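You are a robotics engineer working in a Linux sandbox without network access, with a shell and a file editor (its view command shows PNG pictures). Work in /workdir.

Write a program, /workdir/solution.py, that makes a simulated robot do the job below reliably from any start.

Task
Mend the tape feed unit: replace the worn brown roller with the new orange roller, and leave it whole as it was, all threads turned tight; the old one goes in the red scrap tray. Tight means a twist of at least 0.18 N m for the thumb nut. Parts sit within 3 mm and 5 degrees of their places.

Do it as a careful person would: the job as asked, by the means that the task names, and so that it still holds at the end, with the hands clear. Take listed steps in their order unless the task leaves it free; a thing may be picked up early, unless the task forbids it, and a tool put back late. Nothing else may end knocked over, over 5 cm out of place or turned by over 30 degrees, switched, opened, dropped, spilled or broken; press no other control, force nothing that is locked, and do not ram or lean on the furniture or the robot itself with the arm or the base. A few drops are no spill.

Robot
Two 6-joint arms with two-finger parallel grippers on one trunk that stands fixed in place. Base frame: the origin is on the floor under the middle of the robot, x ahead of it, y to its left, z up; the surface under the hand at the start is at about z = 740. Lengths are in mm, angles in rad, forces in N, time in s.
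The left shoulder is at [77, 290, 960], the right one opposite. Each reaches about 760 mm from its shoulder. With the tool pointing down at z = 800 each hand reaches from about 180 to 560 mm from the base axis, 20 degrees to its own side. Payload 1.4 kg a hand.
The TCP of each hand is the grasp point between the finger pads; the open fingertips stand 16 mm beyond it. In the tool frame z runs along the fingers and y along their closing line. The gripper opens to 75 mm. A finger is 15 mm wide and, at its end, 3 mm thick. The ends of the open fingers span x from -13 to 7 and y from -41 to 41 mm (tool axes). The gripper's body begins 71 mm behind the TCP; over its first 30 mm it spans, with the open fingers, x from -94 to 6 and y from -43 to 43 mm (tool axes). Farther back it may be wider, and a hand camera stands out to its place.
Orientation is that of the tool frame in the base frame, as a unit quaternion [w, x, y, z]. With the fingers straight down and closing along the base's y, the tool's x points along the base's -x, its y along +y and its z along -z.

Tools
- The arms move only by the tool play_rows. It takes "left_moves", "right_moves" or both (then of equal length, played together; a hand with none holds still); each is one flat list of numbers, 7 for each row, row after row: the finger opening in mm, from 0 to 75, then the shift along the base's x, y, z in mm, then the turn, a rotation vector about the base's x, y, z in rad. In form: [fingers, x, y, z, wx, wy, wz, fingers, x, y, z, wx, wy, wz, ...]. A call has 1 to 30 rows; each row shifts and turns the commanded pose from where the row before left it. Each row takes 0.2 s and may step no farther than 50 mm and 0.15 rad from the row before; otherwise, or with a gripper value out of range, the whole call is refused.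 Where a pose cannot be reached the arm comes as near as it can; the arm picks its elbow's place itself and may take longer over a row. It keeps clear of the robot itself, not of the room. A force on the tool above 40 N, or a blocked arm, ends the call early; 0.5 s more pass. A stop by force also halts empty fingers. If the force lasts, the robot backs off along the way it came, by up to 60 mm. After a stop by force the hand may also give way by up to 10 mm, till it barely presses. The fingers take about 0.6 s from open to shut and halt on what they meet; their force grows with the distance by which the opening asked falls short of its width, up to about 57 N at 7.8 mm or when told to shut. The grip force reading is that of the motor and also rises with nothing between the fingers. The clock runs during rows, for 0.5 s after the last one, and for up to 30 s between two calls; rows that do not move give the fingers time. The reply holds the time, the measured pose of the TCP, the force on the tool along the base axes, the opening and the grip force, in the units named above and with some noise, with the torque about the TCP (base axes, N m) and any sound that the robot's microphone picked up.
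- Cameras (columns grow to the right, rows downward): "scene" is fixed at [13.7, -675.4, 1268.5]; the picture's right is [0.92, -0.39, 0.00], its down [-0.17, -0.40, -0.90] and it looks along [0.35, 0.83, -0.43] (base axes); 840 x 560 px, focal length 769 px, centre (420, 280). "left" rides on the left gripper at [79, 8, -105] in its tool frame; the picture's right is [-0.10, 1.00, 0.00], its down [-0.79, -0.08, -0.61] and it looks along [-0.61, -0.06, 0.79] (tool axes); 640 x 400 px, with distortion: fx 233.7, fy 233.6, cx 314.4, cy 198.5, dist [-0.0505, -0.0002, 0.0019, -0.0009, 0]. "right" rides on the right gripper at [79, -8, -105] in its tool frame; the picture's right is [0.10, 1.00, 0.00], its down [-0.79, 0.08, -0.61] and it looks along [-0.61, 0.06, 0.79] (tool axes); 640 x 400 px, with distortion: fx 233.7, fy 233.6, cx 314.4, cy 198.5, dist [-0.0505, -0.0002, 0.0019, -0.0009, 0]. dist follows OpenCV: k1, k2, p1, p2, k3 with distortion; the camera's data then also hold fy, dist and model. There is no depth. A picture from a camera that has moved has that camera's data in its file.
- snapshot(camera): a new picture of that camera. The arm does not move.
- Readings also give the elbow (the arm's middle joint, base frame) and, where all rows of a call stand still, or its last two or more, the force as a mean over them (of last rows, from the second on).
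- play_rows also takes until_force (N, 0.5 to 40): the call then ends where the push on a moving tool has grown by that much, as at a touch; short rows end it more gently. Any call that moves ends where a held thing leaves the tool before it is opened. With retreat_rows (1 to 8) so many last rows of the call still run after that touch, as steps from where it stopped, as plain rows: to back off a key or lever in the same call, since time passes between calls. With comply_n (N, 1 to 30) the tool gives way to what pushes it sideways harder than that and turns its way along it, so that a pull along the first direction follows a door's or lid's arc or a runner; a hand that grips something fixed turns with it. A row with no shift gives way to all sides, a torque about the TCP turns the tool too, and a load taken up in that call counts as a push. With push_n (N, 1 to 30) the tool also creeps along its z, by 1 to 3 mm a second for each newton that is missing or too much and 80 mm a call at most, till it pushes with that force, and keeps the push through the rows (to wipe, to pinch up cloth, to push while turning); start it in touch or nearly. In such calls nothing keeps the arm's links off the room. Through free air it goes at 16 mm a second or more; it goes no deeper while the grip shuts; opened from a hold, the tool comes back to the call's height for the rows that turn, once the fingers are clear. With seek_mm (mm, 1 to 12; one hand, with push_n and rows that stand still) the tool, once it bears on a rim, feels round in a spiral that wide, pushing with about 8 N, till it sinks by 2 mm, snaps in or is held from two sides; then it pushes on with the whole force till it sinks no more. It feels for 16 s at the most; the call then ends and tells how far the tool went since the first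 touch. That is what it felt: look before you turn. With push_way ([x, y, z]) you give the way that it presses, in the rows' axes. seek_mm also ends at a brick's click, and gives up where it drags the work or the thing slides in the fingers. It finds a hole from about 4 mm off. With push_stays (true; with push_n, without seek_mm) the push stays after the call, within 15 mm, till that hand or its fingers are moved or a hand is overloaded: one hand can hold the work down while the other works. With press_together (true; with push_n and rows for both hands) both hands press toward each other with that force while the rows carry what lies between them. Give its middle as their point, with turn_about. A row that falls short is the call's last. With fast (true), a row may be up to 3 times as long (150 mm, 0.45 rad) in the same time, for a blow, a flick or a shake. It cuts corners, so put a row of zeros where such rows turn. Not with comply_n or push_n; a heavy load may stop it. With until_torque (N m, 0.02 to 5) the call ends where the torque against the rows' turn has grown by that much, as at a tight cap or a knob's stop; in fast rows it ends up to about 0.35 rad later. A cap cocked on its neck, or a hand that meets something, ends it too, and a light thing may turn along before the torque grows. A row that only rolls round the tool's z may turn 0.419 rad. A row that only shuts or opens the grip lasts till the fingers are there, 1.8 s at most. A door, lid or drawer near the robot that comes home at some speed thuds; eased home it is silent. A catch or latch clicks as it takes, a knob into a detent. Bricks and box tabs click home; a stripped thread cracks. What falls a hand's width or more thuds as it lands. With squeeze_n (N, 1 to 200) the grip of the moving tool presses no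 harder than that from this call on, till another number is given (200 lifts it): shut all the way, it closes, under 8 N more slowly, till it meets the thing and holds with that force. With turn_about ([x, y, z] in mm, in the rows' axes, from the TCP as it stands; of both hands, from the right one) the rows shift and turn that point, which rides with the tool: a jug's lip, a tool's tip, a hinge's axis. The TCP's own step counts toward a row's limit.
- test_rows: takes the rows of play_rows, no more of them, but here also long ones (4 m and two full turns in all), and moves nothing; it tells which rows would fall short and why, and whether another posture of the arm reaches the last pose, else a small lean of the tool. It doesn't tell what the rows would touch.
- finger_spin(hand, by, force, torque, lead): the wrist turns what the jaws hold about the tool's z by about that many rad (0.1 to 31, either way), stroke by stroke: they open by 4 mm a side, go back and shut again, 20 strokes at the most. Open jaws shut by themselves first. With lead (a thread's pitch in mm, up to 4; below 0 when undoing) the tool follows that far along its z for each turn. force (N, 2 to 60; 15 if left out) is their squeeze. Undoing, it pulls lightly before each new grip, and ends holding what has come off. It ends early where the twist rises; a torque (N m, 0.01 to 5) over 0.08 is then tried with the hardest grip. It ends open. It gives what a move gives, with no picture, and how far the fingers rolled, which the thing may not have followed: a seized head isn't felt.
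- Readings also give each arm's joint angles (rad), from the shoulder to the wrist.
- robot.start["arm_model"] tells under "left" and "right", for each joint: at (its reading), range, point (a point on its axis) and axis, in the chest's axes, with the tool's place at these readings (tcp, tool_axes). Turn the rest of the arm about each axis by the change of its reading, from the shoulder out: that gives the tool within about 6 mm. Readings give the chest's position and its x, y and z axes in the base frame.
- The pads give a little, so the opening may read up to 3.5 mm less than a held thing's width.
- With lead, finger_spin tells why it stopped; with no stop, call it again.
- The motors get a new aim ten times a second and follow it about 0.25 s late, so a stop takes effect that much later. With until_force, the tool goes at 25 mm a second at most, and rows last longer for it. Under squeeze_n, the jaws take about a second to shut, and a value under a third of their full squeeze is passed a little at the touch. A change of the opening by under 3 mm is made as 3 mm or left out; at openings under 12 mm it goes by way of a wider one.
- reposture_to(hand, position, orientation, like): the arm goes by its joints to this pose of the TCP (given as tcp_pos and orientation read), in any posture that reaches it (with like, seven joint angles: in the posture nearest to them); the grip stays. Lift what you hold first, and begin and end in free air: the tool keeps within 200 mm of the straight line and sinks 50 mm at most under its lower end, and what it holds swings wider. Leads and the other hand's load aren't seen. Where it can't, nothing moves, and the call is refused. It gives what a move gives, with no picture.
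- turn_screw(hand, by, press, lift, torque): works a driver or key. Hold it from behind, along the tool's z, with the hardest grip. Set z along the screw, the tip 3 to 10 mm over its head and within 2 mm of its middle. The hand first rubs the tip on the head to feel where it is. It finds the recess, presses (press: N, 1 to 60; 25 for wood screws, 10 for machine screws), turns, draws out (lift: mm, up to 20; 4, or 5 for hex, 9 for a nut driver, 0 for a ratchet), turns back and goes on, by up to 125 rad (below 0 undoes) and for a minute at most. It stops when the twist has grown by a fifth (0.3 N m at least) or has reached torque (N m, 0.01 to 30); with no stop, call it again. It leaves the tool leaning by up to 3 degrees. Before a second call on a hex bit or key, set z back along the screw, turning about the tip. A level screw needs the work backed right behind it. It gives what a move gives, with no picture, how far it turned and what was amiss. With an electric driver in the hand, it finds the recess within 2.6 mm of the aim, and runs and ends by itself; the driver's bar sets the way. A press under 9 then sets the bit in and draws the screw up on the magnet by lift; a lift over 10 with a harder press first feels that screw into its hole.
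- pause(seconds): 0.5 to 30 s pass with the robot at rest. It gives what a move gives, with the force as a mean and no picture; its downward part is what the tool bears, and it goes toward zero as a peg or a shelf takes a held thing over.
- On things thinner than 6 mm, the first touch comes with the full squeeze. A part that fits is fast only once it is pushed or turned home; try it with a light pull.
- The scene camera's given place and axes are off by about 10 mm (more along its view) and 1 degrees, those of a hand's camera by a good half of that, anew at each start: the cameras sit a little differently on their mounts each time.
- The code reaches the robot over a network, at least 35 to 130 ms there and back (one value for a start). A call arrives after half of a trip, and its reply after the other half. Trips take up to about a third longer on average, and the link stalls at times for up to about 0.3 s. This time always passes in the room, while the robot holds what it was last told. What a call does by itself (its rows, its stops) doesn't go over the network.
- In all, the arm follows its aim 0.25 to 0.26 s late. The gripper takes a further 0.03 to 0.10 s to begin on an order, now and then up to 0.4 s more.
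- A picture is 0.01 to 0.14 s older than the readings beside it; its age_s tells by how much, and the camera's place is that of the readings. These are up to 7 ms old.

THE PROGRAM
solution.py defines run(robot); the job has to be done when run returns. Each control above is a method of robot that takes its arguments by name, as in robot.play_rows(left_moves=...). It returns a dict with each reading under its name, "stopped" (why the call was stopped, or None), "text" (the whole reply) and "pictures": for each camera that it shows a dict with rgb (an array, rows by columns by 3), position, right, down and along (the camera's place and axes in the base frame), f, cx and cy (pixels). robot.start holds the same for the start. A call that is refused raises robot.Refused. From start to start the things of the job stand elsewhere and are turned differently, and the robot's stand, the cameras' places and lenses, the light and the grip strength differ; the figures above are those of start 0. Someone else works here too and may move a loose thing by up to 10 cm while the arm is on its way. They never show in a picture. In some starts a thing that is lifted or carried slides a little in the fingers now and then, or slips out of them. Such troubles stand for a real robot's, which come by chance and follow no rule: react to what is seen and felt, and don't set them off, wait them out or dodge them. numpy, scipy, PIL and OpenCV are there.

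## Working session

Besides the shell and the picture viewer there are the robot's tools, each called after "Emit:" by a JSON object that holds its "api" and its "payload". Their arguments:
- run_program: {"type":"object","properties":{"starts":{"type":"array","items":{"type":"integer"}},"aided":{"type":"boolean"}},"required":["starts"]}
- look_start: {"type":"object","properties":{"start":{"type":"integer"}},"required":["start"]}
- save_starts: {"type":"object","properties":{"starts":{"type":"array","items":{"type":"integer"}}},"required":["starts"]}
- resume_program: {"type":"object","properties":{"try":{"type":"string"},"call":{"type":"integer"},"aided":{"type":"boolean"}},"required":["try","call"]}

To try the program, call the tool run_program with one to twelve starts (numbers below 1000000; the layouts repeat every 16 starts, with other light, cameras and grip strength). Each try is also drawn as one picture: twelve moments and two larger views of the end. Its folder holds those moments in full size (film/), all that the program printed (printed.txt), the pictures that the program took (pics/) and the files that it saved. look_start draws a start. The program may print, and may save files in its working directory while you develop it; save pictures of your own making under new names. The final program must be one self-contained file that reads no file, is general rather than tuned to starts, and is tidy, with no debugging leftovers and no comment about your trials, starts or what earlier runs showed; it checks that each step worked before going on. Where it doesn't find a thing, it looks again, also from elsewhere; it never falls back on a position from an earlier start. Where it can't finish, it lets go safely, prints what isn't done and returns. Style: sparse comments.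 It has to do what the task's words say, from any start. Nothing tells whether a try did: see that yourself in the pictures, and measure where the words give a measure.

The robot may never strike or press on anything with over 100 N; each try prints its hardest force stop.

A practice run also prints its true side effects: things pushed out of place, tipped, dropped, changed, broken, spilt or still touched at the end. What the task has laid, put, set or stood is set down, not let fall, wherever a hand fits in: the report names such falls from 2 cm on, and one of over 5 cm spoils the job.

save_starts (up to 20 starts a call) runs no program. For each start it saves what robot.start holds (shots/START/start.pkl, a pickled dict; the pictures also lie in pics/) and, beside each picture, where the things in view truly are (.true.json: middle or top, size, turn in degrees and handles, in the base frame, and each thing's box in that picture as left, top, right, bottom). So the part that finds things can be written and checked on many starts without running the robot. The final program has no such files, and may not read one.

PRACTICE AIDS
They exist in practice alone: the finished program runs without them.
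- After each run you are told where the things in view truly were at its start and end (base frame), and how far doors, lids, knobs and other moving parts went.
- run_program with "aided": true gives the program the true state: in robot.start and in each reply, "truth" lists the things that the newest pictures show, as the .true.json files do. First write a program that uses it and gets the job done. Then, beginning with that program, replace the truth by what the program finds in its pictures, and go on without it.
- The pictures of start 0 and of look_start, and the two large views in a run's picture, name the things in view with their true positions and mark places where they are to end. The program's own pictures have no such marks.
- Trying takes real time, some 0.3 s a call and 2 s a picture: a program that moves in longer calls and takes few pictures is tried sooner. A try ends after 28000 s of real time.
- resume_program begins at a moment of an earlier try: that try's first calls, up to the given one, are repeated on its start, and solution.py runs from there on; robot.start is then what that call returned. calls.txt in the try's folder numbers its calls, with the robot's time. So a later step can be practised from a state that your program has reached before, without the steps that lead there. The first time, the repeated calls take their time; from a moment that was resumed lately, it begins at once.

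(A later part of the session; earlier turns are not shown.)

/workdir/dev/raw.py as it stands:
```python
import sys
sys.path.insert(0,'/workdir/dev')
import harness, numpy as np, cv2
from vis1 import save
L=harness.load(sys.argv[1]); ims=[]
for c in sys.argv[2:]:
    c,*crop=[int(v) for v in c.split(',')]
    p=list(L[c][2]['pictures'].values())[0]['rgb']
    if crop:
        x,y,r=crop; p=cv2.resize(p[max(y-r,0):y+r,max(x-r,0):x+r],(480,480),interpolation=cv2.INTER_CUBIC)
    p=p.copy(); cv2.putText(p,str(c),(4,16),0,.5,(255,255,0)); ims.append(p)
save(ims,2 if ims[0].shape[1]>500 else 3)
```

Emit:
{"api": "run_program", "payload": {"starts": [65,66,67,68,69,74,77,78,79,80,81,82], "aided": true}}

```text
start 65: the program ran to its end; ended at 685 s after 430 calls; force stops 0; side effects: none; picture: runs/025_start65/film.png
truly, at the start (base frame, mm): blue pinch roller middle [467.0, -3.0, 794.0], turned -90.0 degrees; orange roller middle [363.0, -53.0, 751.0], turned -35.0 degrees; bearing bridge middle [467.0, 13.0, 814.0], turned -90.0 degrees; thumb nut middle [467.0, 75.0, 826.0], turned -90.0 degrees; thumb nut middle [467.0, -49.0, 826.0], turned -90.0 degrees; worn brown roller middle [467.0, 30.0, 791.0], turned -90.0 degrees; red scrap tray inside top [517.0, 313.0, 744.0], turned -87.0 degrees; red scrap tray middle [517.0, 313.0, 757.0], turned -87.0 degrees
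truly, at the end (base frame, mm): blue pinch roller middle [467.0, -3.0, 794.0], turned -90.0 degrees; orange roller middle [467.0, 30.0, 791.0], turned -125.0 degrees; bearing bridge middle [467.0, 13.0, 814.0], turned -90.0 degrees; thumb nut middle [467.0, 75.0, 826.0], turned -89.0 degrees; thumb nut middle [467.0, -49.0, 826.0], turned -164.0 degrees; worn brown roller middle [516.0, 317.0, 755.0], turned -16.0 degrees; red scrap tray inside top [517.0, 313.0, 744.0], turned -87.0 degrees; red scrap tray middle [517.0, 313.0, 757.0], turned -87.0 degrees
Trying FORCED DROP of thumb nut at [ -60. -136.   39.] #52
Trying again: the thumb nut slipped out of the fingers.
Trying FORCED DROP of worn roller at [ 14. 110.  71.] #134
Trying again: the worn roller slipped out of the fingers.
Trying FORCED DROP of worn roller at [ 45. 175.  70.] #148
Trying again: the worn roller slipped out of the fingers.
Trying FORCED DROP of bridge at [-181.   -0.  -12.] #215
Trying again: the bridge slipped out of the fingers.
Trying FORCED DROP of bridge at [-1.  1. 65.] #233
Trying again: the bridge slipped out of the fingers.

start 66: the program ran to its end; ended at 823 s after 563 calls; force stops 0; side effects: none; picture: runs/025_start66/film.png
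truly, at the start (base frame, mm): blue pinch roller middle [367.0, 47.0, 794.0], turned -90.0 degrees; orange roller middle [226.0, 15.0, 751.0], turned 153.0 degrees; bearing bridge middle [367.0, 63.0, 814.0], turned -90.0 degrees; thumb nut middle [367.0, 125.0, 826.0], turned -90.0 degrees; thumb nut middle [367.0, 1.0, 826.0], turned -90.0 degrees; worn brown roller middle [367.0, 80.0, 791.0], turned -90.0 degrees; red scrap tray inside top [417.0, 363.0, 744.0], turned -87.0 degrees; red scrap tray middle [417.0, 363.0, 757.0], turned -87.0 degrees; leaflet middle [660.0, -12.0, 873.0], turned -86.0 degrees
truly, at the end (base frame, mm): 
Trying FORCED DROP of thumb nut at [-29. -99.  72.] #40
Trying again: the thumb nut slipped out of the fingers.
Trying FORCED DROP of worn roller at [ 15. 109.  71.] #123
Trying again: the worn roller slipped out of the fingers.
Trying again: the orange roller does not show from close by.
Trying FORCED DROP of orange roller at [-95. -58.  71.] #211
Trying again: the orange roller slipped out of the fingers.
Trying FORCED DROP of orange roller at [-93. -57.  33.] #224
Trying again: the orange roller slipped out of the fingers.
Trying FORCED DROP of orange roller at [-2. 15. 67.] #240
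Trying again: the orange roller slipped out of the fingers.
Trying again: the thumb nut does not show from close by.
Trying again: the thumb nut does not show from close by.
Trying again: the thumb nut does not show from close by.
Trying again: the thumb nut does not show from close by.

start 67: the program ran to its end; ended at 616 s after 445 calls; force stops 0; side effects: feed worn was dropped, not set down; picture: runs/025_start67/film.png
truly, at the start (base frame, mm): blue pinch roller middle [367.0, -103.0, 794.0], turned -90.0 degrees; orange roller middle [237.0, -138.0, 751.0], turned 128.0 degrees; bearing bridge middle [367.0, -87.0, 814.0], turned -90.0 degrees; thumb nut middle [367.0, -25.0, 826.0], turned -90.0 degrees; thumb nut middle [367.0, -149.0, 826.0], turned -90.0 degrees; worn brown roller middle [367.0, -70.0, 791.0], turned -90.0 degrees; red scrap tray inside top [417.0, 213.0, 744.0], turned -87.0 degrees; red scrap tray middle [417.0, 213.0, 757.0], turned -87.0 degrees; leaflet middle [648.0, -213.0, 873.0], turned -97.0 degrees
truly, at the end (base frame, mm): blue pinch roller middle [367.0, -103.0, 794.0], turned -90.0 degrees; orange roller middle [367.0, -70.0, 791.0], turned 126.0 degrees; bearing bridge middle [367.0, -87.0, 814.0], turned 90.0 degrees; thumb nut middle [264.0, -44.0, 748.0], turned -97.0 degrees; thumb nut middle [298.0, -227.0, 753.0], turned 165.0 degrees; worn brown roller middle [403.0, 124.0, 751.0], turned -90.0 degrees; red scrap tray inside top [417.0, 213.0, 744.0], turned -87.0 degrees; red scrap tray middle [417.0, 213.0, 757.0], turned -87.0 degrees; leaflet middle [648.0, -213.0, 873.0], turned -97.0 degrees
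Trying FORCED DROP of thumb nut at [ -59. -135.    3.] #41
Trying again: the thumb nut slipped out of the fingers.
Trying FORCED DROP of bridge at [-59. 195.  44.] #100
Trying again: the bridge slipped out of the fingers.
Trying FORCED DROP of worn roller at [ 32. 203.  72.] #117
Trying again: the worn roller slipped out of the fingers.
Trying again: the right hand fell short.
Trying FORCED DROP of bridge at [-72. 127.  79.] #238
Trying again: the bridge slipped out of the fingers.
Trying again: the bridge does not show from close by.
Trying FORCED DROP of bridge at [-94.  55.  78.] #260
Trying again: the bridge slipped out of the fingers.
Trying again: the thumb nut found no footing.
Trying again: the thumb nut found no footing.
Trying again: the thumb nut found no footing.
Trying again: the thumb nut found no footing.
Trying again: the thumb nut found no footing.
Trying again: the thumb nut found no footing.
Trying again: the thumb nut found no footing.
Trying again: the thumb nut found no footing.
Stopped, because too many setbacks. Not done: screw the first thumb nut tight; screw the second thumb nut tight.
While withdrawing: the thumb nut found no footing.

start 68: the program ran to its end; ended at 551 s after 327 calls; force stops 0; side effects: none; picture: runs/025_start68/film.png
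truly, at the start (base frame, mm): blue pinch roller middle [367.0, -3.0, 794.0], turned -90.0 degrees; orange roller middle [284.0, -73.0, 751.0], turned -79.0 degrees; bearing bridge middle [367.0, 13.0, 814.0], turned -90.0 degrees; thumb nut middle [367.0, 75.0, 826.0], turned -90.0 degrees; thumb nut middle [367.0, -49.0, 826.0], turned -90.0 degrees; worn brown roller middle [367.0, 30.0, 791.0], turned -90.0 degrees; red scrap tray inside top [417.0, 313.0, 744.0], turned -87.0 degrees; red scrap tray middle [417.0, 313.0, 757.0], turned -87.0 degrees; leaflet middle [658.0, 129.0, 873.0], turned -88.0 degrees
truly, at the end (base frame, mm): blue pinch roller middle [367.0, -3.0, 794.0], turned -90.0 degrees; orange roller middle [367.0, 30.0, 791.0], turned -80.0 degrees; bearing bridge middle [367.0, 13.0, 814.0], turned -90.0 degrees; thumb nut middle [367.0, 75.0, 826.0], turned -88.0 degrees; thumb nut middle [367.0, -49.0, 826.0], turned 127.0 degrees; worn brown roller middle [421.0, 314.0, 755.0], turned -90.0 degrees; red scrap tray inside top [417.0, 313.0, 744.0], turned -87.0 degrees; red scrap tray middle [417.0, 313.0, 757.0], turned -87.0 degrees
Trying FORCED DROP of thumb nut at [  1. -62.  56.] #219
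Trying again: the thumb nut slipped out of the fingers.

start 69: the program ran to its end; ended at 261 s after 156 calls; force stops 3, the hardest at 42 N; side effects: none; picture: runs/025_start69/film.png
truly, at the start (base frame, mm): blue pinch roller middle [367.0, -103.0, 794.0], turned -90.0 degrees; orange roller middle [273.0, -149.0, 751.0], turned 33.0 degrees; bearing bridge middle [367.0, -87.0, 814.0], turned -90.0 degrees; thumb nut middle [367.0, -25.0, 826.0], turned -90.0 degrees; thumb nut middle [367.0, -149.0, 826.0], turned -90.0 degrees; worn brown roller middle [367.0, -70.0, 791.0], turned -90.0 degrees; red scrap tray inside top [417.0, 213.0, 744.0], turned -87.0 degrees; red scrap tray middle [417.0, 213.0, 757.0], turned -87.0 degrees; leaflet middle [684.0, -154.0, 873.0], turned -78.0 degrees
truly, at the end (base frame, mm): blue pinch roller middle [367.0, -103.0, 794.0], turned -90.0 degrees; orange roller middle [273.0, -149.0, 751.0], turned 33.0 degrees; bearing bridge middle [291.0, 35.0, 753.0], turned -131.0 degrees; thumb nut middle [261.0, -41.0, 748.0], turned 52.0 degrees; thumb nut middle [337.0, -237.0, 748.0], turned 169.0 degrees; worn brown roller middle [367.0, -70.0, 791.0], turned -90.0 degrees; red scrap tray inside top [417.0, 213.0, 744.0], turned -87.0 degrees; red scrap tray middle [417.0, 213.0, 757.0], turned -87.0 degrees
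Trying again: the bridge slipped out of the fingers.
Stopped, because the bridge is nowhere to be seen. Not done: take the bridge off; tell which roller is the worn one; put the worn roller in the scrap

start 74: the program ran to its end; ended at 755 s after 503 calls; force stops 0; side effects: none; picture: runs/025_start74/film.png
truly, at the start (base frame, mm): blue pinch roller middle [417.0, -53.0, 794.0], turned -90.0 degrees; orange roller middle [362.0, -219.0, 751.0], turned -71.0 degrees; bearing bridge middle [417.0, -37.0, 814.0], turned -90.0 degrees; thumb nut middle [417.0, 25.0, 826.0], turned -90.0 degrees; thumb nut middle [417.0, -99.0, 826.0], turned -90.0 degrees; worn brown roller middle [417.0, -20.0, 791.0], turned -90.0 degrees; red scrap tray inside top [467.0, 263.0, 744.0], turned -87.0 degrees; red scrap tray middle [467.0, 263.0, 757.0], turned -87.0 degrees; leaflet middle [616.0, -80.0, 873.0], turned -93.0 degrees
truly, at the end (base frame, mm): blue pinch roller middle [417.0, -53.0, 794.0], turned -90.0 degrees; orange roller middle [417.0, -20.0, 791.0], turned 18.0 degrees; bearing bridge middle [417.0, -37.0, 814.0], turned -90.0 degrees; thumb nut middle [417.0, 25.0, 826.0], turned 29.0 degrees; thumb nut middle [417.0, -99.0, 826.0], turned -1.0 degrees; worn brown roller middle [465.0, 268.0, 755.0], turned -90.0 degrees; red scrap tray inside top [467.0, 263.0, 744.0], turned -87.0 degrees; red scrap tray middle [467.0, 263.0, 757.0], turned -87.0 degrees
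Trying again: the thumb nut slipped out of the fingers.
Trying FORCED DROP of bridge at [-45. 194.  77.] #208
Trying again: the bridge slipped out of the fingers.
Trying FORCED DROP of bridge at [-72.  62.  78.] #222
Trying again: the bridge slipped out of the fingers.
Trying FORCED DROP of bridge at [-181.  130.   38.] #280
Trying again: the bridge slipped out of the fingers.
Trying again: the bridge slipped out of the fingers.
Trying FORCED DROP of bridge at [ 1.  1. 76.] #307
Trying again: the bridge slipped out of the fingers.
Trying FORCED DROP of bridge at [-179. -138.   54.] #340
Trying again: the bridge slipped out of the fingers.

start 77: the program ran to its end; ended at 633 s after 429 calls; force stops 0; side effects: feed worn was dropped, not set down; picture: runs/025_start77/film.png
truly, at the start (base frame, mm): blue pinch roller middle [467.0, -103.0, 794.0], turned -90.0 degrees; orange roller middle [427.0, -425.0, 751.0], turned -115.0 degrees; bearing bridge middle [467.0, -87.0, 814.0], turned -90.0 degrees; thumb nut middle [467.0, -25.0, 826.0], turned -90.0 degrees; thumb nut middle [467.0, -149.0, 826.0], turned -90.0 degrees; worn brown roller middle [467.0, -70.0, 791.0], turned -90.0 degrees; red scrap tray inside top [517.0, 213.0, 744.0], turned -87.0 degrees; red scrap tray middle [517.0, 213.0, 757.0], turned -87.0 degrees
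truly, at the end (base frame, mm): blue pinch roller middle [467.0, -103.0, 794.0], turned -90.0 degrees; orange roller middle [467.0, -70.0, 791.0], turned -11.0 degrees; bearing bridge middle [467.0, -87.0, 814.0], turned -91.0 degrees; thumb nut middle [467.0, -25.0, 826.0], turned 8.0 degrees; thumb nut middle [467.0, -149.0, 826.0], turned -99.0 degrees; worn brown roller middle [512.0, 212.0, 755.0], turned 110.0 degrees; red scrap tray inside top [517.0, 213.0, 744.0], turned -87.0 degrees; red scrap tray middle [517.0, 213.0, 757.0], turned -87.0 degrees
Trying again: the bridge slipped out of the fingers.
Trying FORCED DROP of worn roller at [-61. 135.  22.] #124
Trying again: the worn roller slipped out of the fingers.
Trying FORCED DROP of worn roller at [ 46. 286.  73.] #141
Trying again: the worn roller slipped out of the fingers.
Trying FORCED DROP of orange roller at [ -19. -197.   74.] #156
Trying again: the orange roller slipped out of the fingers.
Trying FORCED DROP of orange roller at [-0. 17.  8.] #187
Trying FORCED DROP of bridge at [-109.   16.   79.] #241
Trying again: the bridge slipped out of the fingers.

start 78: the program ran to its end; ended at 314 s after 186 calls; force stops 0; side effects: none; picture: runs/025_start78/film.png
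truly, at the start (base frame, mm): blue pinch roller middle [467.0, -3.0, 794.0], turned -90.0 degrees; orange roller middle [331.0, -33.0, 751.0], turned 159.0 degrees; bearing bridge middle [467.0, 13.0, 814.0], turned -90.0 degrees; thumb nut middle [467.0, 75.0, 826.0], turned -90.0 degrees; thumb nut middle [467.0, -49.0, 826.0], turned -90.0 degrees; worn brown roller middle [467.0, 30.0, 791.0], turned -90.0 degrees; red scrap tray inside top [517.0, 313.0, 744.0], turned -87.0 degrees; red scrap tray middle [517.0, 313.0, 757.0], turned -87.0 degrees; leaflet middle [680.0, -123.0, 873.0], turned -79.0 degrees
truly, at the end (base frame, mm): blue pinch roller middle [467.0, -3.0, 794.0], turned -90.0 degrees; orange roller middle [527.0, 22.0, 751.0], turned 122.0 degrees; bearing bridge middle [421.0, 194.0, 744.0], turned -90.0 degrees; thumb nut middle [361.0, 57.0, 748.0], turned -132.0 degrees; thumb nut middle [436.0, -139.0, 748.0], turned 164.0 degrees; worn brown roller middle [520.0, 315.0, 755.0], turned -75.0 degrees; red scrap tray inside top [517.0, 313.0, 744.0], turned -87.0 degrees; red scrap tray middle [517.0, 313.0, 757.0], turned -87.0 degrees
Trying FORCED DROP of bridge at [-45. 181.  76.] #109
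Trying again: the bridge slipped out of the fingers.
Trying FORCED DROP of orange roller at [ 3. 17. 73.] #145
Trying again: the orange roller slipped out of the fingers.
Stopped, because the orange roller is nowhere to be seen. Not done: put the orange roller on; put the bridge back; screw the first thumb nut tight; sc

start 79: the program ran to its end; ended at 569 s after 386 calls; force stops 0; side effects: none; picture: runs/025_start79/film.png
truly, at the start (base frame, mm): blue pinch roller middle [367.0, 47.0, 794.0], turned -90.0 degrees; orange roller middle [215.0, 18.0, 751.0], turned -36.0 degrees; bearing bridge middle [367.0, 63.0, 814.0], turned -90.0 degrees; thumb nut middle [367.0, 125.0, 826.0], turned -90.0 degrees; thumb nut middle [367.0, 1.0, 826.0], turned -90.0 degrees; worn brown roller middle [367.0, 80.0, 791.0], turned -90.0 degrees; red scrap tray inside top [417.0, 363.0, 744.0], turned -87.0 degrees; red scrap tray middle [417.0, 363.0, 757.0], turned -87.0 degrees; leaflet middle [656.0, 37.0, 873.0], turned -79.0 degrees
truly, at the end (base frame, mm): blue pinch roller middle [367.0, 47.0, 794.0], turned -90.0 degrees; orange roller middle [367.0, 80.0, 791.0], turned -36.0 degrees; bearing bridge middle [367.0, 63.0, 814.0], turned -90.0 degrees; thumb nut middle [195.0, 88.0, 748.0], turned -81.0 degrees; thumb nut middle [367.0, 1.0, 826.0], turned 173.0 degrees; worn brown roller middle [411.0, 373.0, 755.0], turned -76.0 degrees; red scrap tray inside top [417.0, 363.0, 744.0], turned -87.0 degrees; red scrap tray middle [417.0, 363.0, 757.0], turned -87.0 degrees
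Trying FORCED DROP of thumb nut at [-55.  54.  72.] #87
Trying again: the thumb nut slipped out of the fingers.
Trying FORCED DROP of bridge at [-105.  135.   79.] #111
Trying again: the bridge slipped out of the fingers.
Trying again: the left hand fell short.
Trying FORCED DROP of orange roller at [-0. 17. 14.] #171
Trying again: the left hand fell short.
Trying again: the thumb nut does not show from close by.
Trying again: the thumb nut does not show from close by.
Trying again: the thumb nut does not show from close by.
Trying again: the thumb nut does not show from close by.
Trying again: the thumb nut does not show from close by.
Trying again: the fingers missed the thumb nut.
Trying again: the fingers missed the thumb nut.
Stopped, because too many setbacks. Not done: screw the second thumb nut tight.

start 80: the program ran to its end; ended at 1610 s after 1493 calls; force stops 15, the hardest at 48 N; side effects: feed worn was dropped, not set down; picture: runs/025_start80/film.png
truly, at the start (base frame, mm): blue pinch roller middle [367.0, -53.0, 794.0], turned -90.0 degrees; orange roller middle [273.0, 4.0, 751.0], turned 21.0 degrees; bearing bridge middle [367.0, -37.0, 814.0], turned -90.0 degrees; thumb nut middle [367.0, 25.0, 826.0], turned -90.0 degrees; thumb nut middle [367.0, -99.0, 826.0], turned -90.0 degrees; worn brown roller middle [367.0, -20.0, 791.0], turned -90.0 degrees; red scrap tray inside top [417.0, 263.0, 744.0], turned -87.0 degrees; leaflet middle [566.0, -109.0, 873.0], turned -94.0 degrees; red scrap tray middle [417.0, 263.0, 757.0], turned -87.0 degrees
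truly, at the end (base frame, mm): blue pinch roller middle [367.0, -53.0, 794.0], turned -90.0 degrees; orange roller middle [367.0, -20.0, 791.0], turned -11.0 degrees; bearing bridge middle [270.0, 297.0, 744.0], turned -89.0 degrees; thumb nut middle [303.0, 97.0, 750.0], turned -77.0 degrees; thumb nut middle [264.0, -86.0, 748.0], turned 61.0 degrees; worn brown roller middle [415.0, 266.0, 755.0], turned -74.0 degrees; red scrap tray inside top [417.0, 263.0, 744.0], turned -87.0 degrees; red scrap tray middle [417.0, 263.0, 757.0], turned -87.0 degrees; leaflet middle [572.0, -111.0, 873.0], turned -96.0 degrees
Trying FORCED DROP of bridge at [-52. 120.  78.] #106
Trying again: the bridge slipped out of the fingers.
Trying FORCED DROP of worn roller at [11. 82. 73.] #122
Trying again: the worn roller slipped out of the fingers.
Trying FORCED DROP of worn roller at [ 49. 308.  74.] #162
Trying again: the worn roller slipped out of the fingers.
Trying FORCED DROP of orange roller at [-0. 16. 57.] #178
Trying again: the orange roller slipped out of the fingers.
Trying again: the bridge slipped out of the fingers.
Trying FORCED DROP of bridge at [-76. 254. -37.] #253
Trying again: the bridge slipped out of the fingers.
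Trying again: the bridge cannot be picked.
Trying again: the bridge cannot be picked.
Trying again: the bridge cannot be picked.
Trying again: the bridge cannot be picked.
Trying again: the bridge cannot be picked.
Trying again: the bridge cannot be picked.
Stopped, because too many setbacks. Not done: put the bridge back; screw the first thumb nut tight; screw the second thumb nut tight.

start 81: the program ran to its end; ended at 648 s after 417 calls; force stops 0; side effects: none; picture: runs/025_start81/film.png
truly, at the start (base frame, mm): blue pinch roller middle [467.0, -3.0, 794.0], turned -90.0 degrees; orange roller middle [363.0, -53.0, 751.0], turned -35.0 degrees; bearing bridge middle [467.0, 13.0, 814.0], turned -90.0 degrees; thumb nut middle [467.0, 75.0, 826.0], turned -90.0 degrees; thumb nut middle [467.0, -49.0, 826.0], turned -90.0 degrees; worn brown roller middle [467.0, 30.0, 791.0], turned -90.0 degrees; red scrap tray inside top [517.0, 313.0, 744.0], turned -87.0 degrees; red scrap tray middle [517.0, 313.0, 757.0], turned -87.0 degrees
truly, at the end (base frame, mm): blue pinch roller middle [467.0, -3.0, 794.0], turned -90.0 degrees; orange roller middle [467.0, 30.0, 791.0], turned -140.0 degrees; bearing bridge middle [467.0, 13.0, 814.0], turned -90.0 degrees; thumb nut middle [467.0, 75.0, 826.0], turned -45.0 degrees; thumb nut middle [467.0, -49.0, 826.0], turned 2.0 degrees; worn brown roller middle [515.0, 315.0, 755.0], turned -76.0 degrees; red scrap tray inside top [517.0, 313.0, 744.0], turned -87.0 degrees; red scrap tray middle [517.0, 313.0, 757.0], turned -87.0 degrees
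Trying FORCED DROP of thumb nut at [-30. -99.  71.] #46
Trying again: the thumb nut slipped out of the fingers.
Trying FORCED DROP of bridge at [-81. -38.  77.] #108
Trying again: the bridge slipped out of the fingers.
Trying FORCED DROP of bridge at [-106. -105.  -30.] #192
Trying again: the bridge slipped out of the fingers.
Trying FORCED DROP of bridge at [-104. -104.   24.] #209
Trying again: the bridge slipped out of the fingers.
Trying FORCED DROP of thumb nut at [ -57. -139.   31.] #271
Trying again: the thumb nut slipped out of the fingers.

start 82: the program ran to its end; ended at 405 s after 270 calls; force stops 0; side effects: none; picture: runs/025_start82/film.png
truly, at the start (base frame, mm): blue pinch roller middle [367.0, 47.0, 794.0], turned -90.0 degrees; orange roller middle [226.0, 15.0, 751.0], turned 153.0 degrees; bearing bridge middle [367.0, 63.0, 814.0], turned -90.0 degrees; thumb nut middle [367.0, 125.0, 826.0], turned -90.0 degrees; thumb nut middle [367.0, 1.0, 826.0], turned -90.0 degrees; worn brown roller middle [367.0, 80.0, 791.0], turned -90.0 degrees; red scrap tray inside top [417.0, 363.0, 744.0], turned -87.0 degrees; red scrap tray middle [417.0, 363.0, 757.0], turned -87.0 degrees; leaflet middle [660.0, -12.0, 873.0], turned -86.0 degrees
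truly, at the end (base frame, mm): blue pinch roller middle [367.0, 47.0, 794.0], turned -90.0 degrees; orange roller middle [367.0, 80.0, 791.0], turned -117.0 degrees; bearing bridge middle [303.0, 255.0, 744.0], turned -90.0 degrees; thumb nut middle [263.0, 110.0, 748.0], turned 135.0 degrees; thumb nut middle [303.0, -70.0, 748.0], turned 160.0 degrees; worn brown roller middle [424.0, 366.0, 755.0], turned -76.0 degrees; red scrap tray inside top [422.0, 365.0, 744.0], turned -87.0 degrees; red scrap tray middle [422.0, 365.0, 757.0], turned -87.0 degrees
Trying FORCED DROP of bridge at [-6. 66. 78.] #103
Trying again: the bridge slipped out of the fingers.
Trying again: the bridge slipped out of the fingers.
Trying again: the orange roller does not show from close by.
Trying FORCED DROP of orange roller at [-138.  -52.   72.] #158
Trying again: the orange roller slipped out of the fingers.
Trying again: the right hand fell short.
Trying FORCED DROP of orange roller at [-106.  -44.  -39.] #181
Trying FORCED DROP of orange roller at [-102.  -48.   53.] #197
Trying again: the orange roller slipped out of the fingers.
Trying FORCED DROP of orange roller at [-107.  -44.   35.] #210
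Trying again: the orange roller slipped out of the fingers.
Stopped, because there is no room to put the bridge down. Not done: put the bridge back; screw the first thumb nut tight; screw the second thumb nut t
```

```bash
cd /workdir/runs; awk '/Done: take the second/,0' 025_start69/details.txt | cut -c1-260 | head -60
```

```text
Done: take the second thumb nut off.
#101 184.1 r move<travel pad [366.9 -89.3 863.3] yaw 89 F [-3.8 -3.3 -0.1] tq -0.01 g 39.6  
#102 look look_at_unit<reach_in<pick unit 1.00(0.96)/0.53 sighted True shift [ 5.1 -1.8 -1.2] [-3.1  0.2  0.9]
#103 184.9 r move<reach_in pad [366.8 -88.4 836.9] yaw 90 F [-0.2 -0.1  3.1] tq -0.05 g 39.6  
#104 look look_at_unit<reach_in<pick unit 1.00(0.99)/0.45 sighted True shift [ 5.4 -0.4 -1.4] [-3.3  0.5  1.1]
#105 186.2 r move<reach_in pad [367.2 -89.8 817.7] yaw 90 F [-0.3  0.5  1.9] tq -0.03 g 39.6  
#106 187.7 r shut<pick pad [368.3 -89.3 816.7] yaw 90 F [-2.8 -1.3 -0.3] tq 0.0 g 25.6  
#107 189.5 r pull<pick pad [367.8 -88.7 841.1] yaw 90 F [ 5.7  2.8 -0.7] tq 0.0 g 25.6  
#108 190.4 r move<pick pad [367.6 -88.1 863.7] yaw 90 F [-0.3  1.1 -3.4] tq 0.02 g 25.6  
#109 192.7 r move<travel pad [328.4  72.7 866.9] yaw 91 F [-1.5 -0.6  0.3] tq 0.0 g 0.0 stopped in row 6 (right hand): the held thing left the tool; the commanded pose is now the measured one 
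Trying again: the bridge slipped out of the fingers.
#110 193.7 r release<recover pad [328.6  72.5 866.9] yaw 90 F [0.9 0.6 1.4] tq -0.03 g 40.9  
#111 194.4 r move<recover pad [329.1  72.2 866.5] yaw 90 F [-1.4 -0.6  0.5] tq 0.0 g 40.9  
#112 look find<recover unit 0.00(0.00)/0.00 unit 0.00(0.00)/0.00 sighted False shift [ 5.4 -0.4 -1.4] [-3.3  0.5  1.1]
     spot bridge False brid 0.00(0.00)/0.00 brid 0.00(0.00)/0.00 brid 0.00(0.00)/0.00 brid 0.00(0.00)/0.00  
#113 197.7 r move<travel pad [329.5  74.2 920.8] yaw 0 F [-0.7 -2.  -1.5] tq 0.03 g 40.9  
#114 look find<recover unit 0.96(0.94)/1.00 sighted True shift [ 7.8 -0.2 -3.6] [-4.   0.2  0.7]
     lift None [11] brid 0.33(0.33)/1.00 brid 0.25(0.25)/1.00 brid 0.25(0.18)/1.00 
     spot bridge False   
#115 200.7 r move<travel pad [328.5  71.3 917.6] yaw 74 F [3.4 6.6 1.3] tq -0.09 g 40.9  
#116 look find<recover unit 0.00(0.00)/0.00 unit 0.00(0.00)/0.00 sighted False shift [ 7.8 -0.2 -3.6] [-4.   0.2  0.7]
     spot bridge False brid 0.00(0.00)/0.00 brid 0.00(0.00)/0.00 brid 0.00(0.00)/0.00 brid 0.00(0.00)/0.00  
#117 203.6 r move<travel pad [267.5 -57.6 918.8] yaw 1 F [1.1 1.7 1.6] tq 0.02 g 40.9  
#118 look find<recover unit 0.93(0.90)/1.00 sighted True shift [ 5.3 -0.2 -1.2] [-3.7  0.2  1. ]
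     lift None [8] brid 0.53(0.53)/0.75 brid 0.31(0.30)/0.68 brid 0.32(0.28)/0.63 
     spot bridge False   
#119 205.1 r move<travel pad [ 313.1 -130.7  969.9] yaw -0 F [-5.5 -3.4 -2.9] tq 0.0 g 40.9  
#120 look find<recover unit 1.00(0.98)/0.95 sighted True shift [ 1.  -0.3 -1.3] [-2.8  0.1  1.2]
     lift None [8] brid 0.22(0.19)/1.00 brid 0.22(0.16)/1.00 brid 0.20(0.16)/1.00 
     spot bridge False   
#121 207.6 r move<travel pad [ 301.9 -379.9  972. ] yaw -0 F [-0.6  0.8 -1. ] tq -0.01 g 40.9  
#122 look find<recover  sighted False shift [ 1.  -0.3 -1.3] [-2.8  0.1  1.2]
     spot bridge False brid 0.28(0.26)/0.29 brid 0.00(0.00)/0.00 brid 0.00(0.00)/0.00 brid 0.00(0.00)/0.00  
#123 209.7 r move<travel pad [ 239.7 -198.5  972.9] yaw 0 F [ 0.   0.  -1.5] tq 0.02 g 40.9  
#124 look find<recover unit 0.96(0.95)/0.92 sighted True shift [ 1.7  0.5 -3.3] [-2.4  0.5  1.4]
     lift None [5] brid 0.23(0.23)/1.00 brid 0.27(0.22)/0.72 brid 0.16(0.14)/1.00 
     spot bridge False   
#125 213.1 r move<travel pad [ 397.4 -150.5  968.3] yaw 69 F [-6.5 -2.7 -3.4] tq -0.01 g 40.9  
#126 look find<recover unit 0.99(0.97)/0.84 sighted True shift [ 3.6  0.2 -0.8] [-2.8  0.8  0.8]
     lift None [5] brid 0.10(0.03)/1.00 brid 0.00(0.00)/0.00 brid 0.00(0.00)/0.00 
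     spot bridge False   
#127 215.7 r move<travel pad [ 419.5 -379.6  970.4] yaw 0 F [-4.6  1.  -2.4] tq 0.06 g 40.9  
#128 look find<recover  sighted False shift [ 3.6  0.2 -0.8] [-2.8  0.8  0.8]
     spot bridge False brid 0.00(0.00)/0.00 brid 0.00(0.00)/0.00 brid 0.00(0.00)/0.00 brid 0.00(0.00)/0.00  
#129 219.3 r move<travel pad [328.1  -0.3 970.5] yaw 46 F [-0.3 -0.2  0.5] tq 0.0 g 40.9  
#130 look find<recover unit 1.00(0.97)/0.43 sighted True shift [ 4.1 -2.8 -0.3] [-3.3 -0.   0.9]
     lift None [8] brid 0.45(0.44)/0.60 brid 0.37(0.32)/0.58 brid 0.34(0.31)/0.59 
     spot bridge False   
#131 222.4 r move<travel pad [ 300.5 -380.1  969.1] yaw -0 F [-4.   1.5 -1.6] tq -0.03 g 40.9  
#132 225.0 l move<travel pad [326.3  71.4 921. ] yaw -0 F [-3.1  3.3 -0.6] tq -0.06 g 0.0  
#133 look find<recover unit 0.89(0.86)/1.00 sighted True shift [-1.3  4.9  0.4] [-2.8  1.   3. ]
     lift None [17] brid 0.54(0.52)/1.00 brid 0.41(0.36)/1.00 brid 0.35(0.31)/1.00 
     spot bridge False   
#134 228.0 l move<travel pad [328.4  73.2 920.5] yaw 75 F [-1.5  2.  -0.4] tq -0.02 g 0.0  
#135 look find<recover unit 1.00(0.97)/0.15 sighted False shift [-1.3  4.9  0.4] [-2.8  1.   3. ]
     spot bridge False brid 0.09(0.08)/0.96 brid 0.13(0.05)/1.00 brid 0.09(0.04)/0.94 brid 0.00(0.00)/0.00  
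#136 232.9 l move<travel pad [328.8  72.  920.1] yaw -74 F [1.2 0.  0.2] tq -0.03 g 0.0  
#137 look find<recover unit 0.88(0.82)/0.77 sighted True shift [ 3.1  9.6 -5.9] [-3.5  1.9  3.1]
     lift None [14] brid 0.44(0.43)/1.00 brid 0.29(0.26)/1.00 brid 0.26(0.24)/1.00 
     spot bridge False   
```

```bash
cd /workdir/runs; awk '/FORCED DROP of worn/,0' 025_start67/details.txt | cut -c1-220 | head -24; echo ....; grep -n -B32 -m1 'found no footing' 025_start67/details.txt | cut -c1-220; grep -A16 -m1 'found no footing' 025_start67/details.txt | cut -c1-220
```

```text
Trying FORCED DROP of worn roller at [ 32. 203.  72.] #117
#118 223.1 l move<travel pad [401.5 116.  862.5] yaw -90 F [ 5.  -2.3  0.7] tq 0.03 g 38.3   heard: thud
#119 225.0 l move<travel pad [402.  114.7 863.5] yaw -90 F [-1.8  1.1 -1.3] tq 0.0 g 0.0  
Trying again: the worn roller slipped out of the fingers.
#120 226.4 l release<recover pad [402.2 114.7 863.6] yaw -90 F [-0.3  0.5  0. ] tq 0.02 g 45.5  
#121 227.2 l move<recover pad [403.  113.8 864.5] yaw -90 F [-2.8  1.2 -0.3] tq -0.02 g 45.5  
#122 look find<recover  sighted False shift [-14.6 -12.9   5.2] [-0.3 -4.8  5.5]
     spot scrap tray False [7] tray 1.00(0.99)/0.37 tray 0.50(0.48)/1.00 tray 0.31(0.29)/0.82  
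     spot worn roller False [54] roll 0.94(0.91)/0.38 roll 0.91(0.88)/0.38 roll 0.89(0.86)/0.27  
#123 232.3 l move<travel pad [390.8 113.7 919.8] yaw -1 F [ 2.5 -1.1  1.1] tq -0.03 g 45.5  
#124 look find<recover  sighted False shift [-14.6 -12.9   5.2] [-0.3 -4.8  5.5]
     spot scrap tray True tray 1.00(0.98)/0.98 [ 39.6 295.3 -40.8] err [-10.4  -4.2  -0.3] tilt 0/0
     spot worn roller False [6] roll 0.00(0.00)/0.00 roll 0.00(0.00)/0.00 roll 0.00(0.00)/0.00  
#125 235.3 l move<travel pad [389.3 114.6 920.6] yaw 74 F [-5.1  2.8 -1.8] tq -0.05 g 45.5  
#126 look find<recover  sighted False shift [-14.6 -12.9   5.2] [-0.3 -4.8  5.5]
     spot scrap tray True tray 1.00(0.93)/0.95 [ 28.8 289.5 -42. ] err [-21.2 -10.   -1.5] tilt 0/0
     spot worn roller False [6] roll 0.00(0.00)/0.00 roll 0.00(0.00)/0.00 roll 0.00(0.00)/0.00  
#127 240.3 l move<travel pad [390.9 115.7 919.8] yaw -74 F [-5.   0.9 -2.2] tq 0.02 g 45.5  
#128 look find<recover  sighted False shift [-14.6 -12.9   5.2] [-0.3 -4.8  5.5]
     spot scrap tray False [7] tray 1.00(0.97)/0.33 tray 0.62(0.59)/0.65 tray 0.48(0.48)/0.52  
     spot worn roller False [28] roll 1.00(0.98)/0.15 roll 0.95(0.93)/0.20 roll 0.95(0.93)/0.18  
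#129 244.4 l move<travel pad [329.  245.8 918.8] yaw -0 F [ 2.3 -0.8 -0.1] tq -0.05 g 45.5  
#130 look find<recover  sighted False shift [-14.6 -12.9   5.2] [-0.3 -4.8  5.5]
     spot scrap tray True tray 0.91(0.90)/0.95 [ 39.3 285.4 -39.6] err [-10.7 -14.1   0.9] tilt 0/0
....
412-#307 477.1 r sink<put_on pad [369.6 -86.1 817.4] yaw 90 F [ 0.   0.5 10. ] tq 0.0 g 25.8  
413-#308 477.9 r sink<put_on pad [369.  -85.8 816.6] yaw 90 F [ 0.3  1.  17.2] tq 0.0 g 25.8  
414-#309 478.6 r sink<put_on pad [369.4 -85.7 817.3] yaw 90 F [-4.7 -3.3  6.9] tq 0.01 g 25.8  
415-#310 look load_lift<put_on brid 0.68(0.64)/0.85 brid 0.68(0.64)/0.85 unit 1.00(0.98)/0.47 sighted True shift [ 4.4 -1.8  0.1] [-1.3  0.5  0.1] grasp [ 2.3 -0.1  1.2] [-0.2 -1.8 -0.3] load [ 0.2 -0.2 30. ] -0.2 err [ 
416-#311 480.6 r release<put_on pad [369.9 -85.4 818.5] yaw 89 F [-0.1  0.   0.4] tq -0.05 g 40.6  
417-#312 481.8 r move<put_on pad [370.4 -85.7 840.7] yaw 90 F [ 0.  -0.5 -3. ] tq 0.03 g 40.6  
418-#313 482.6 r move<put_on pad [371.  -86.4 862.6] yaw 90 F [-0.8 -0.9 -2.5] tq -0.02 g 40.6  
419-#314 look put_on unit 1.00(1.00)/0.54 sighted True shift [ 3.6 -2.4 -0.7] [-1.1  0.5  0.1]
420-     lift -0.02 brid 0.70(0.66)/1.00 err [ 0.   0.5 -0. ] tilt 0/0
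421-Done: put the bridge back.
422-#315 485.0 r move<travel pad [ 283.  -237.3  865.6] yaw 75 F [3.5 1.1 1.5] tq -0.02 g 40.6  
423-#316 look find<close_in<pick  sighted False shift [ 3.6 -2.4 -0.7] [-1.1  0.5  0.1]
424-     spot thumb nut True [26] nut 1.00(0.93)/1.00 nut 0.86(0.83)/1.00 nut 0.83(0.80)/1.00 [ -83.3 -144.7  -41.1] err [  1.7   3.8 -17.1] tilt 180/180
425-#317 487.0 r move<travel pad [ 286.6 -233.1  764.5] yaw 75 F [0.  0.2 1.7] tq -0.07 g 40.6  
426-#318 look close_in<pick<shift  sighted False shift [ 3.6 -2.4 -0.7] [-1.1  0.5  0.1]
427-     spot thumb nut True [26] nut 0.80(0.76)/1.00 nut 0.33(0.29)/0.97 nut 0.31(0.26)/1.00 [ -85.  -145.8  -29.5] err [-0.   2.7 -5.5] tilt 180/180
428-#319 488.8 r move<close_in pad [ 285.1 -233.9  755.2] yaw 75 F [-0.6  0.7  3.3] tq 0.0 g 40.6  
429-#320 490.0 r move<close_in pad [ 285.3 -233.8  746.7] yaw 75 F [-1.4 -0.7  5.9] tq -0.1 g 40.6  
430-#321 491.2 r shut<pick pad [ 285.6 -232.8  747. ] yaw 75 F [-0.5  0.2  0.4] tq -0.06 g 24.9  
431-#322 492.9 r move<pick pad [ 285.6 -233.1  863.1] yaw 75 F [ 1.1  0.8 -3.3] tq -0.03 g 24.9  
432-#323 499.4 r move<travel pad [ 295.4 -227.   863.9] yaw -59 F [1.  0.5 0.1] tq 0.07 g 24.9  
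433-#324 look park<shift<fetch nut 0.73(0.72)/0.63 nut 0.76(0.58)/0.71 unit 0.98(0.91)/1.00 sighted True shift [ 6.7 -1.8  2. ] [0.4 0.4 0.2] grasp [-11.8   0.9  -5.1] [-149.4  -11.8   95.6] load [ -68.7 -138.7   78. ] 1
434-#325 501.4 r move<set_down pad [ 296.2 -224.9  774.4] yaw -60 F [-1.3 -0.2  2. ] tq 0.0 g 24.9  
435-#326 502.1 r sink<set_down pad [ 295.8 -225.1  771.6] yaw -60 F [ 0.1 -0.7  0.7] tq 0.0 g 24.9  
436-#327 502.9 r sink<set_down pad [ 296.3 -225.4  769.1] yaw -60 F [-1.8  0.   1.9] tq 0.02 g 24.9  
437-#328 503.7 r sink<set_down pad [ 296.1 -225.1  766.1] yaw -60 F [-2.   0.   2.7] tq 0.0 g 24.9  
438-#329 504.5 r sink<set_down pad [ 296.5 -225.8  763.5] yaw -60 F [-2.6  1.6  1.2] tq -0.04 g 24.9  
439-#330 505.3 r sink<set_down pad [ 296.6 -225.4  760. ] yaw -60 F [-2.8 -0.7  2.5] tq 0.01 g 24.9  
440-#331 506.1 r sink<set_down pad [ 296.6 -225.9  757.6] yaw -60 F [-0.3  0.4  1.8] tq 0.04 g 24.9  
441-#332 506.9 r sink<set_down pad [ 295.9 -225.2  753.3] yaw -60 F [-3.3  0.7  2.3] tq -0.04 g 24.9  
442-#333 507.6 r sink<set_down pad [ 296.1 -225.4  750.8] yaw -60 F [-1.9  0.6  2.3] tq 0.03 g 24.9  
443-#334 508.4 r sink<set_down pad [ 295.7 -225.8  749.4] yaw -60 F [-2.6  0.2  5.9] tq 0.04 g 24.9  
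444:Trying again: the thumb nut found no footing.
Trying again: the thumb nut found no footing.
#335 510.6 r move<recover pad [ 297.  -225.6  863. ] yaw -60 F [ 0.3 -0.9 -3.7] tq -0.03 g 24.9  
#336 511.4 r move<travel pad [ 297.  -229.2  863.7] yaw -60 F [-4.5  1.3  0.4] tq -0.02 g 24.9  
#337 look park<recover nut 0.65(0.62)/0.75 nut 0.65(0.62)/0.75 unit 0.99(0.98)/1.00 sighted True shift [ 7.1 -2.   1.8] [0.4 0.5 0.1] grasp [-11.8   0.9  -5.1] [-149.4  -11.8   95.6] load [ -69.7 -144.    72.5] 154.9 err
#338 513.4 r move<set_down pad [ 296.4 -228.8  774.6] yaw -60 F [-0.7 -0.8  2. ] tq 0.02 g 24.9  
#339 514.2 r sink<set_down pad [ 295.5 -228.6  771.2] yaw -60 F [-2.8  1.   2.3] tq 0.02 g 24.9  
#340 515.0 r sink<set_down pad [ 296.  -228.8  768.2] yaw -60 F [-3.5  1.   1. ] tq 0.01 g 24.9  
#341 515.8 r sink<set_down pad [ 295.9 -228.8  765.7] yaw -60 F [-2.2  0.7  2.2] tq 0.0 g 24.9  
#342 516.5 r sink<set_down pad [ 295.7 -228.7  763. ] yaw -60 F [-2.9  1.4  1.2] tq 0.0 g 24.9  
#343 517.3 r sink<set_down pad [ 295.9 -228.6  759.1] yaw -60 F [-3.2  0.3  1.6] tq 0.03 g 24.9  
#344 518.1 r sink<set_down pad [ 295.5 -228.6  756.1] yaw -60 F [-0.2  0.1  2.2] tq 0.02 g 24.9  
#345 518.9 r sink<set_down pad [ 295.6 -228.3  753.5] yaw -60 F [-2.2  1.2  1.2] tq 0.03 g 24.9  
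#346 519.7 r sink<set_down pad [ 296.5 -228.5  749.3] yaw -60 F [-2.2  0.1  0.9] tq 0.02 g 24.9  
#347 520.5 r sink<set_down pad [ 295.5 -227.2  748.9] yaw -60 F [-2.1 -0.6  5.4] tq -0.04 g 24.9  
Trying again: the thumb nut found no footing.
#348 522.6 r move<recover pad [ 295.8 -226.3  865.4] yaw -60 F [ 0.1 -0.2 -3.4] tq 0.01 g 24.9  
#349 523.5 r move<travel pad [ 296.2 -226.7  865.4] yaw -60 F [ 3.1 -0.8 -1.4] tq -0.05 g 24.9  
```

```bash
cd /workdir/runs; awk '/#129 244.4/,0' 025_start67/details.txt | cut -c1-200 | head -22; cd ../dev; python raw.py 025_start69 114 118 133 137; cp ../view/a.png ../view/b.png; python raw.py 025_start67 122 124 128 316,320,150,100 318,320,200,120 324,320,200,100
```

```text
#129 244.4 l move<travel pad [329.  245.8 918.8] yaw -0 F [ 2.3 -0.8 -0.1] tq -0.05 g 45.5  
#130 look find<recover  sighted False shift [-14.6 -12.9   5.2] [-0.3 -4.8  5.5]
     spot scrap tray True tray 0.91(0.90)/0.95 [ 39.3 285.4 -39.6] err [-10.7 -14.1   0.9] tilt 0/0
     spot worn roller False [6] roll 0.00(0.00)/0.00 roll 0.00(0.00)/0.00 roll 0.00(0.00)/0.00  
#131 247.0 l move<travel pad [328.2 -14.4 921.3] yaw -0 F [-4.6  4.2 -0.9] tq -0.04 g 45.5  
#132 look find<recover unit 0.08(-0.08)/1.00 unit 1.00(0.97)/1.00 sighted True shift [-15.  -10.3   5.7] [-2.6 -6.2  5.5]
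     lift None roll 0.14(0.07)/1.00 
     spot worn roller False [66] roll 1.00(0.96)/0.18 roll 0.91(0.90)/0.21 roll 0.91(0.87)/0.21  
#133 250.0 l move<travel pad [311.  132.  969.5] yaw 0 F [ 3.7 -2.7  0.8] tq 0.06 g 45.5  
#134 look find<recover  sighted False shift [-15.  -10.3   5.7] [-2.6 -6.2  5.5]
     spot scrap tray True tray 1.00(0.93)/0.88 [ 40.9 275.4 -42.8] err [ -9.1 -24.1  -2.3] tilt 0/0
     spot worn roller False [30] roll 1.00(0.85)/0.80 roll 0.77(0.75)/0.68 roll 0.77(0.75)/0.68  
#135 253.0 l move<travel pad [297.2 379.5 968. ] yaw 0 F [-5.1 -2.1 -2.3] tq 0.03 g 45.5  
#136 look find<recover  sighted False shift [-15.  -10.3   5.7] [-2.6 -6.2  5.5]
     spot worn roller False [66] roll 0.46(0.41)/1.00 roll 0.46(0.41)/1.00 roll 0.46(0.39)/1.00  
#137 256.2 l move<travel pad [241.1 200.2 968.7] yaw -0 F [-1.5  0.3 -1.7] tq -0.03 g 45.5  
#138 look find<recover  sighted False shift [-15.  -10.3   5.7] [-2.6 -6.2  5.5]
     spot scrap tray True tray 1.00(0.94)/0.73 [ 38.5 271.9 -35.8] err [-11.5 -27.6   4.7] tilt 0/0
     spot worn roller False [54] roll 0.76(0.70)/0.86 roll 0.76(0.70)/0.86 roll 0.74(0.70)/0.86  
#139 260.1 l move<travel pad [399.7 149.7 971.1] yaw -68 F [-4.5  2.  -2.2] tq 0.01 g 45.5  
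#140 look find<recover  sighted False shift [-15.  -10.3   5.7] [-2.6 -6.2  5.5]
     spot scrap tray True tray 1.00(0.96)/0.55 [ 54.8 274.5 -41.6] err [  4.8 -25.   -1.1] tilt 0/0
```

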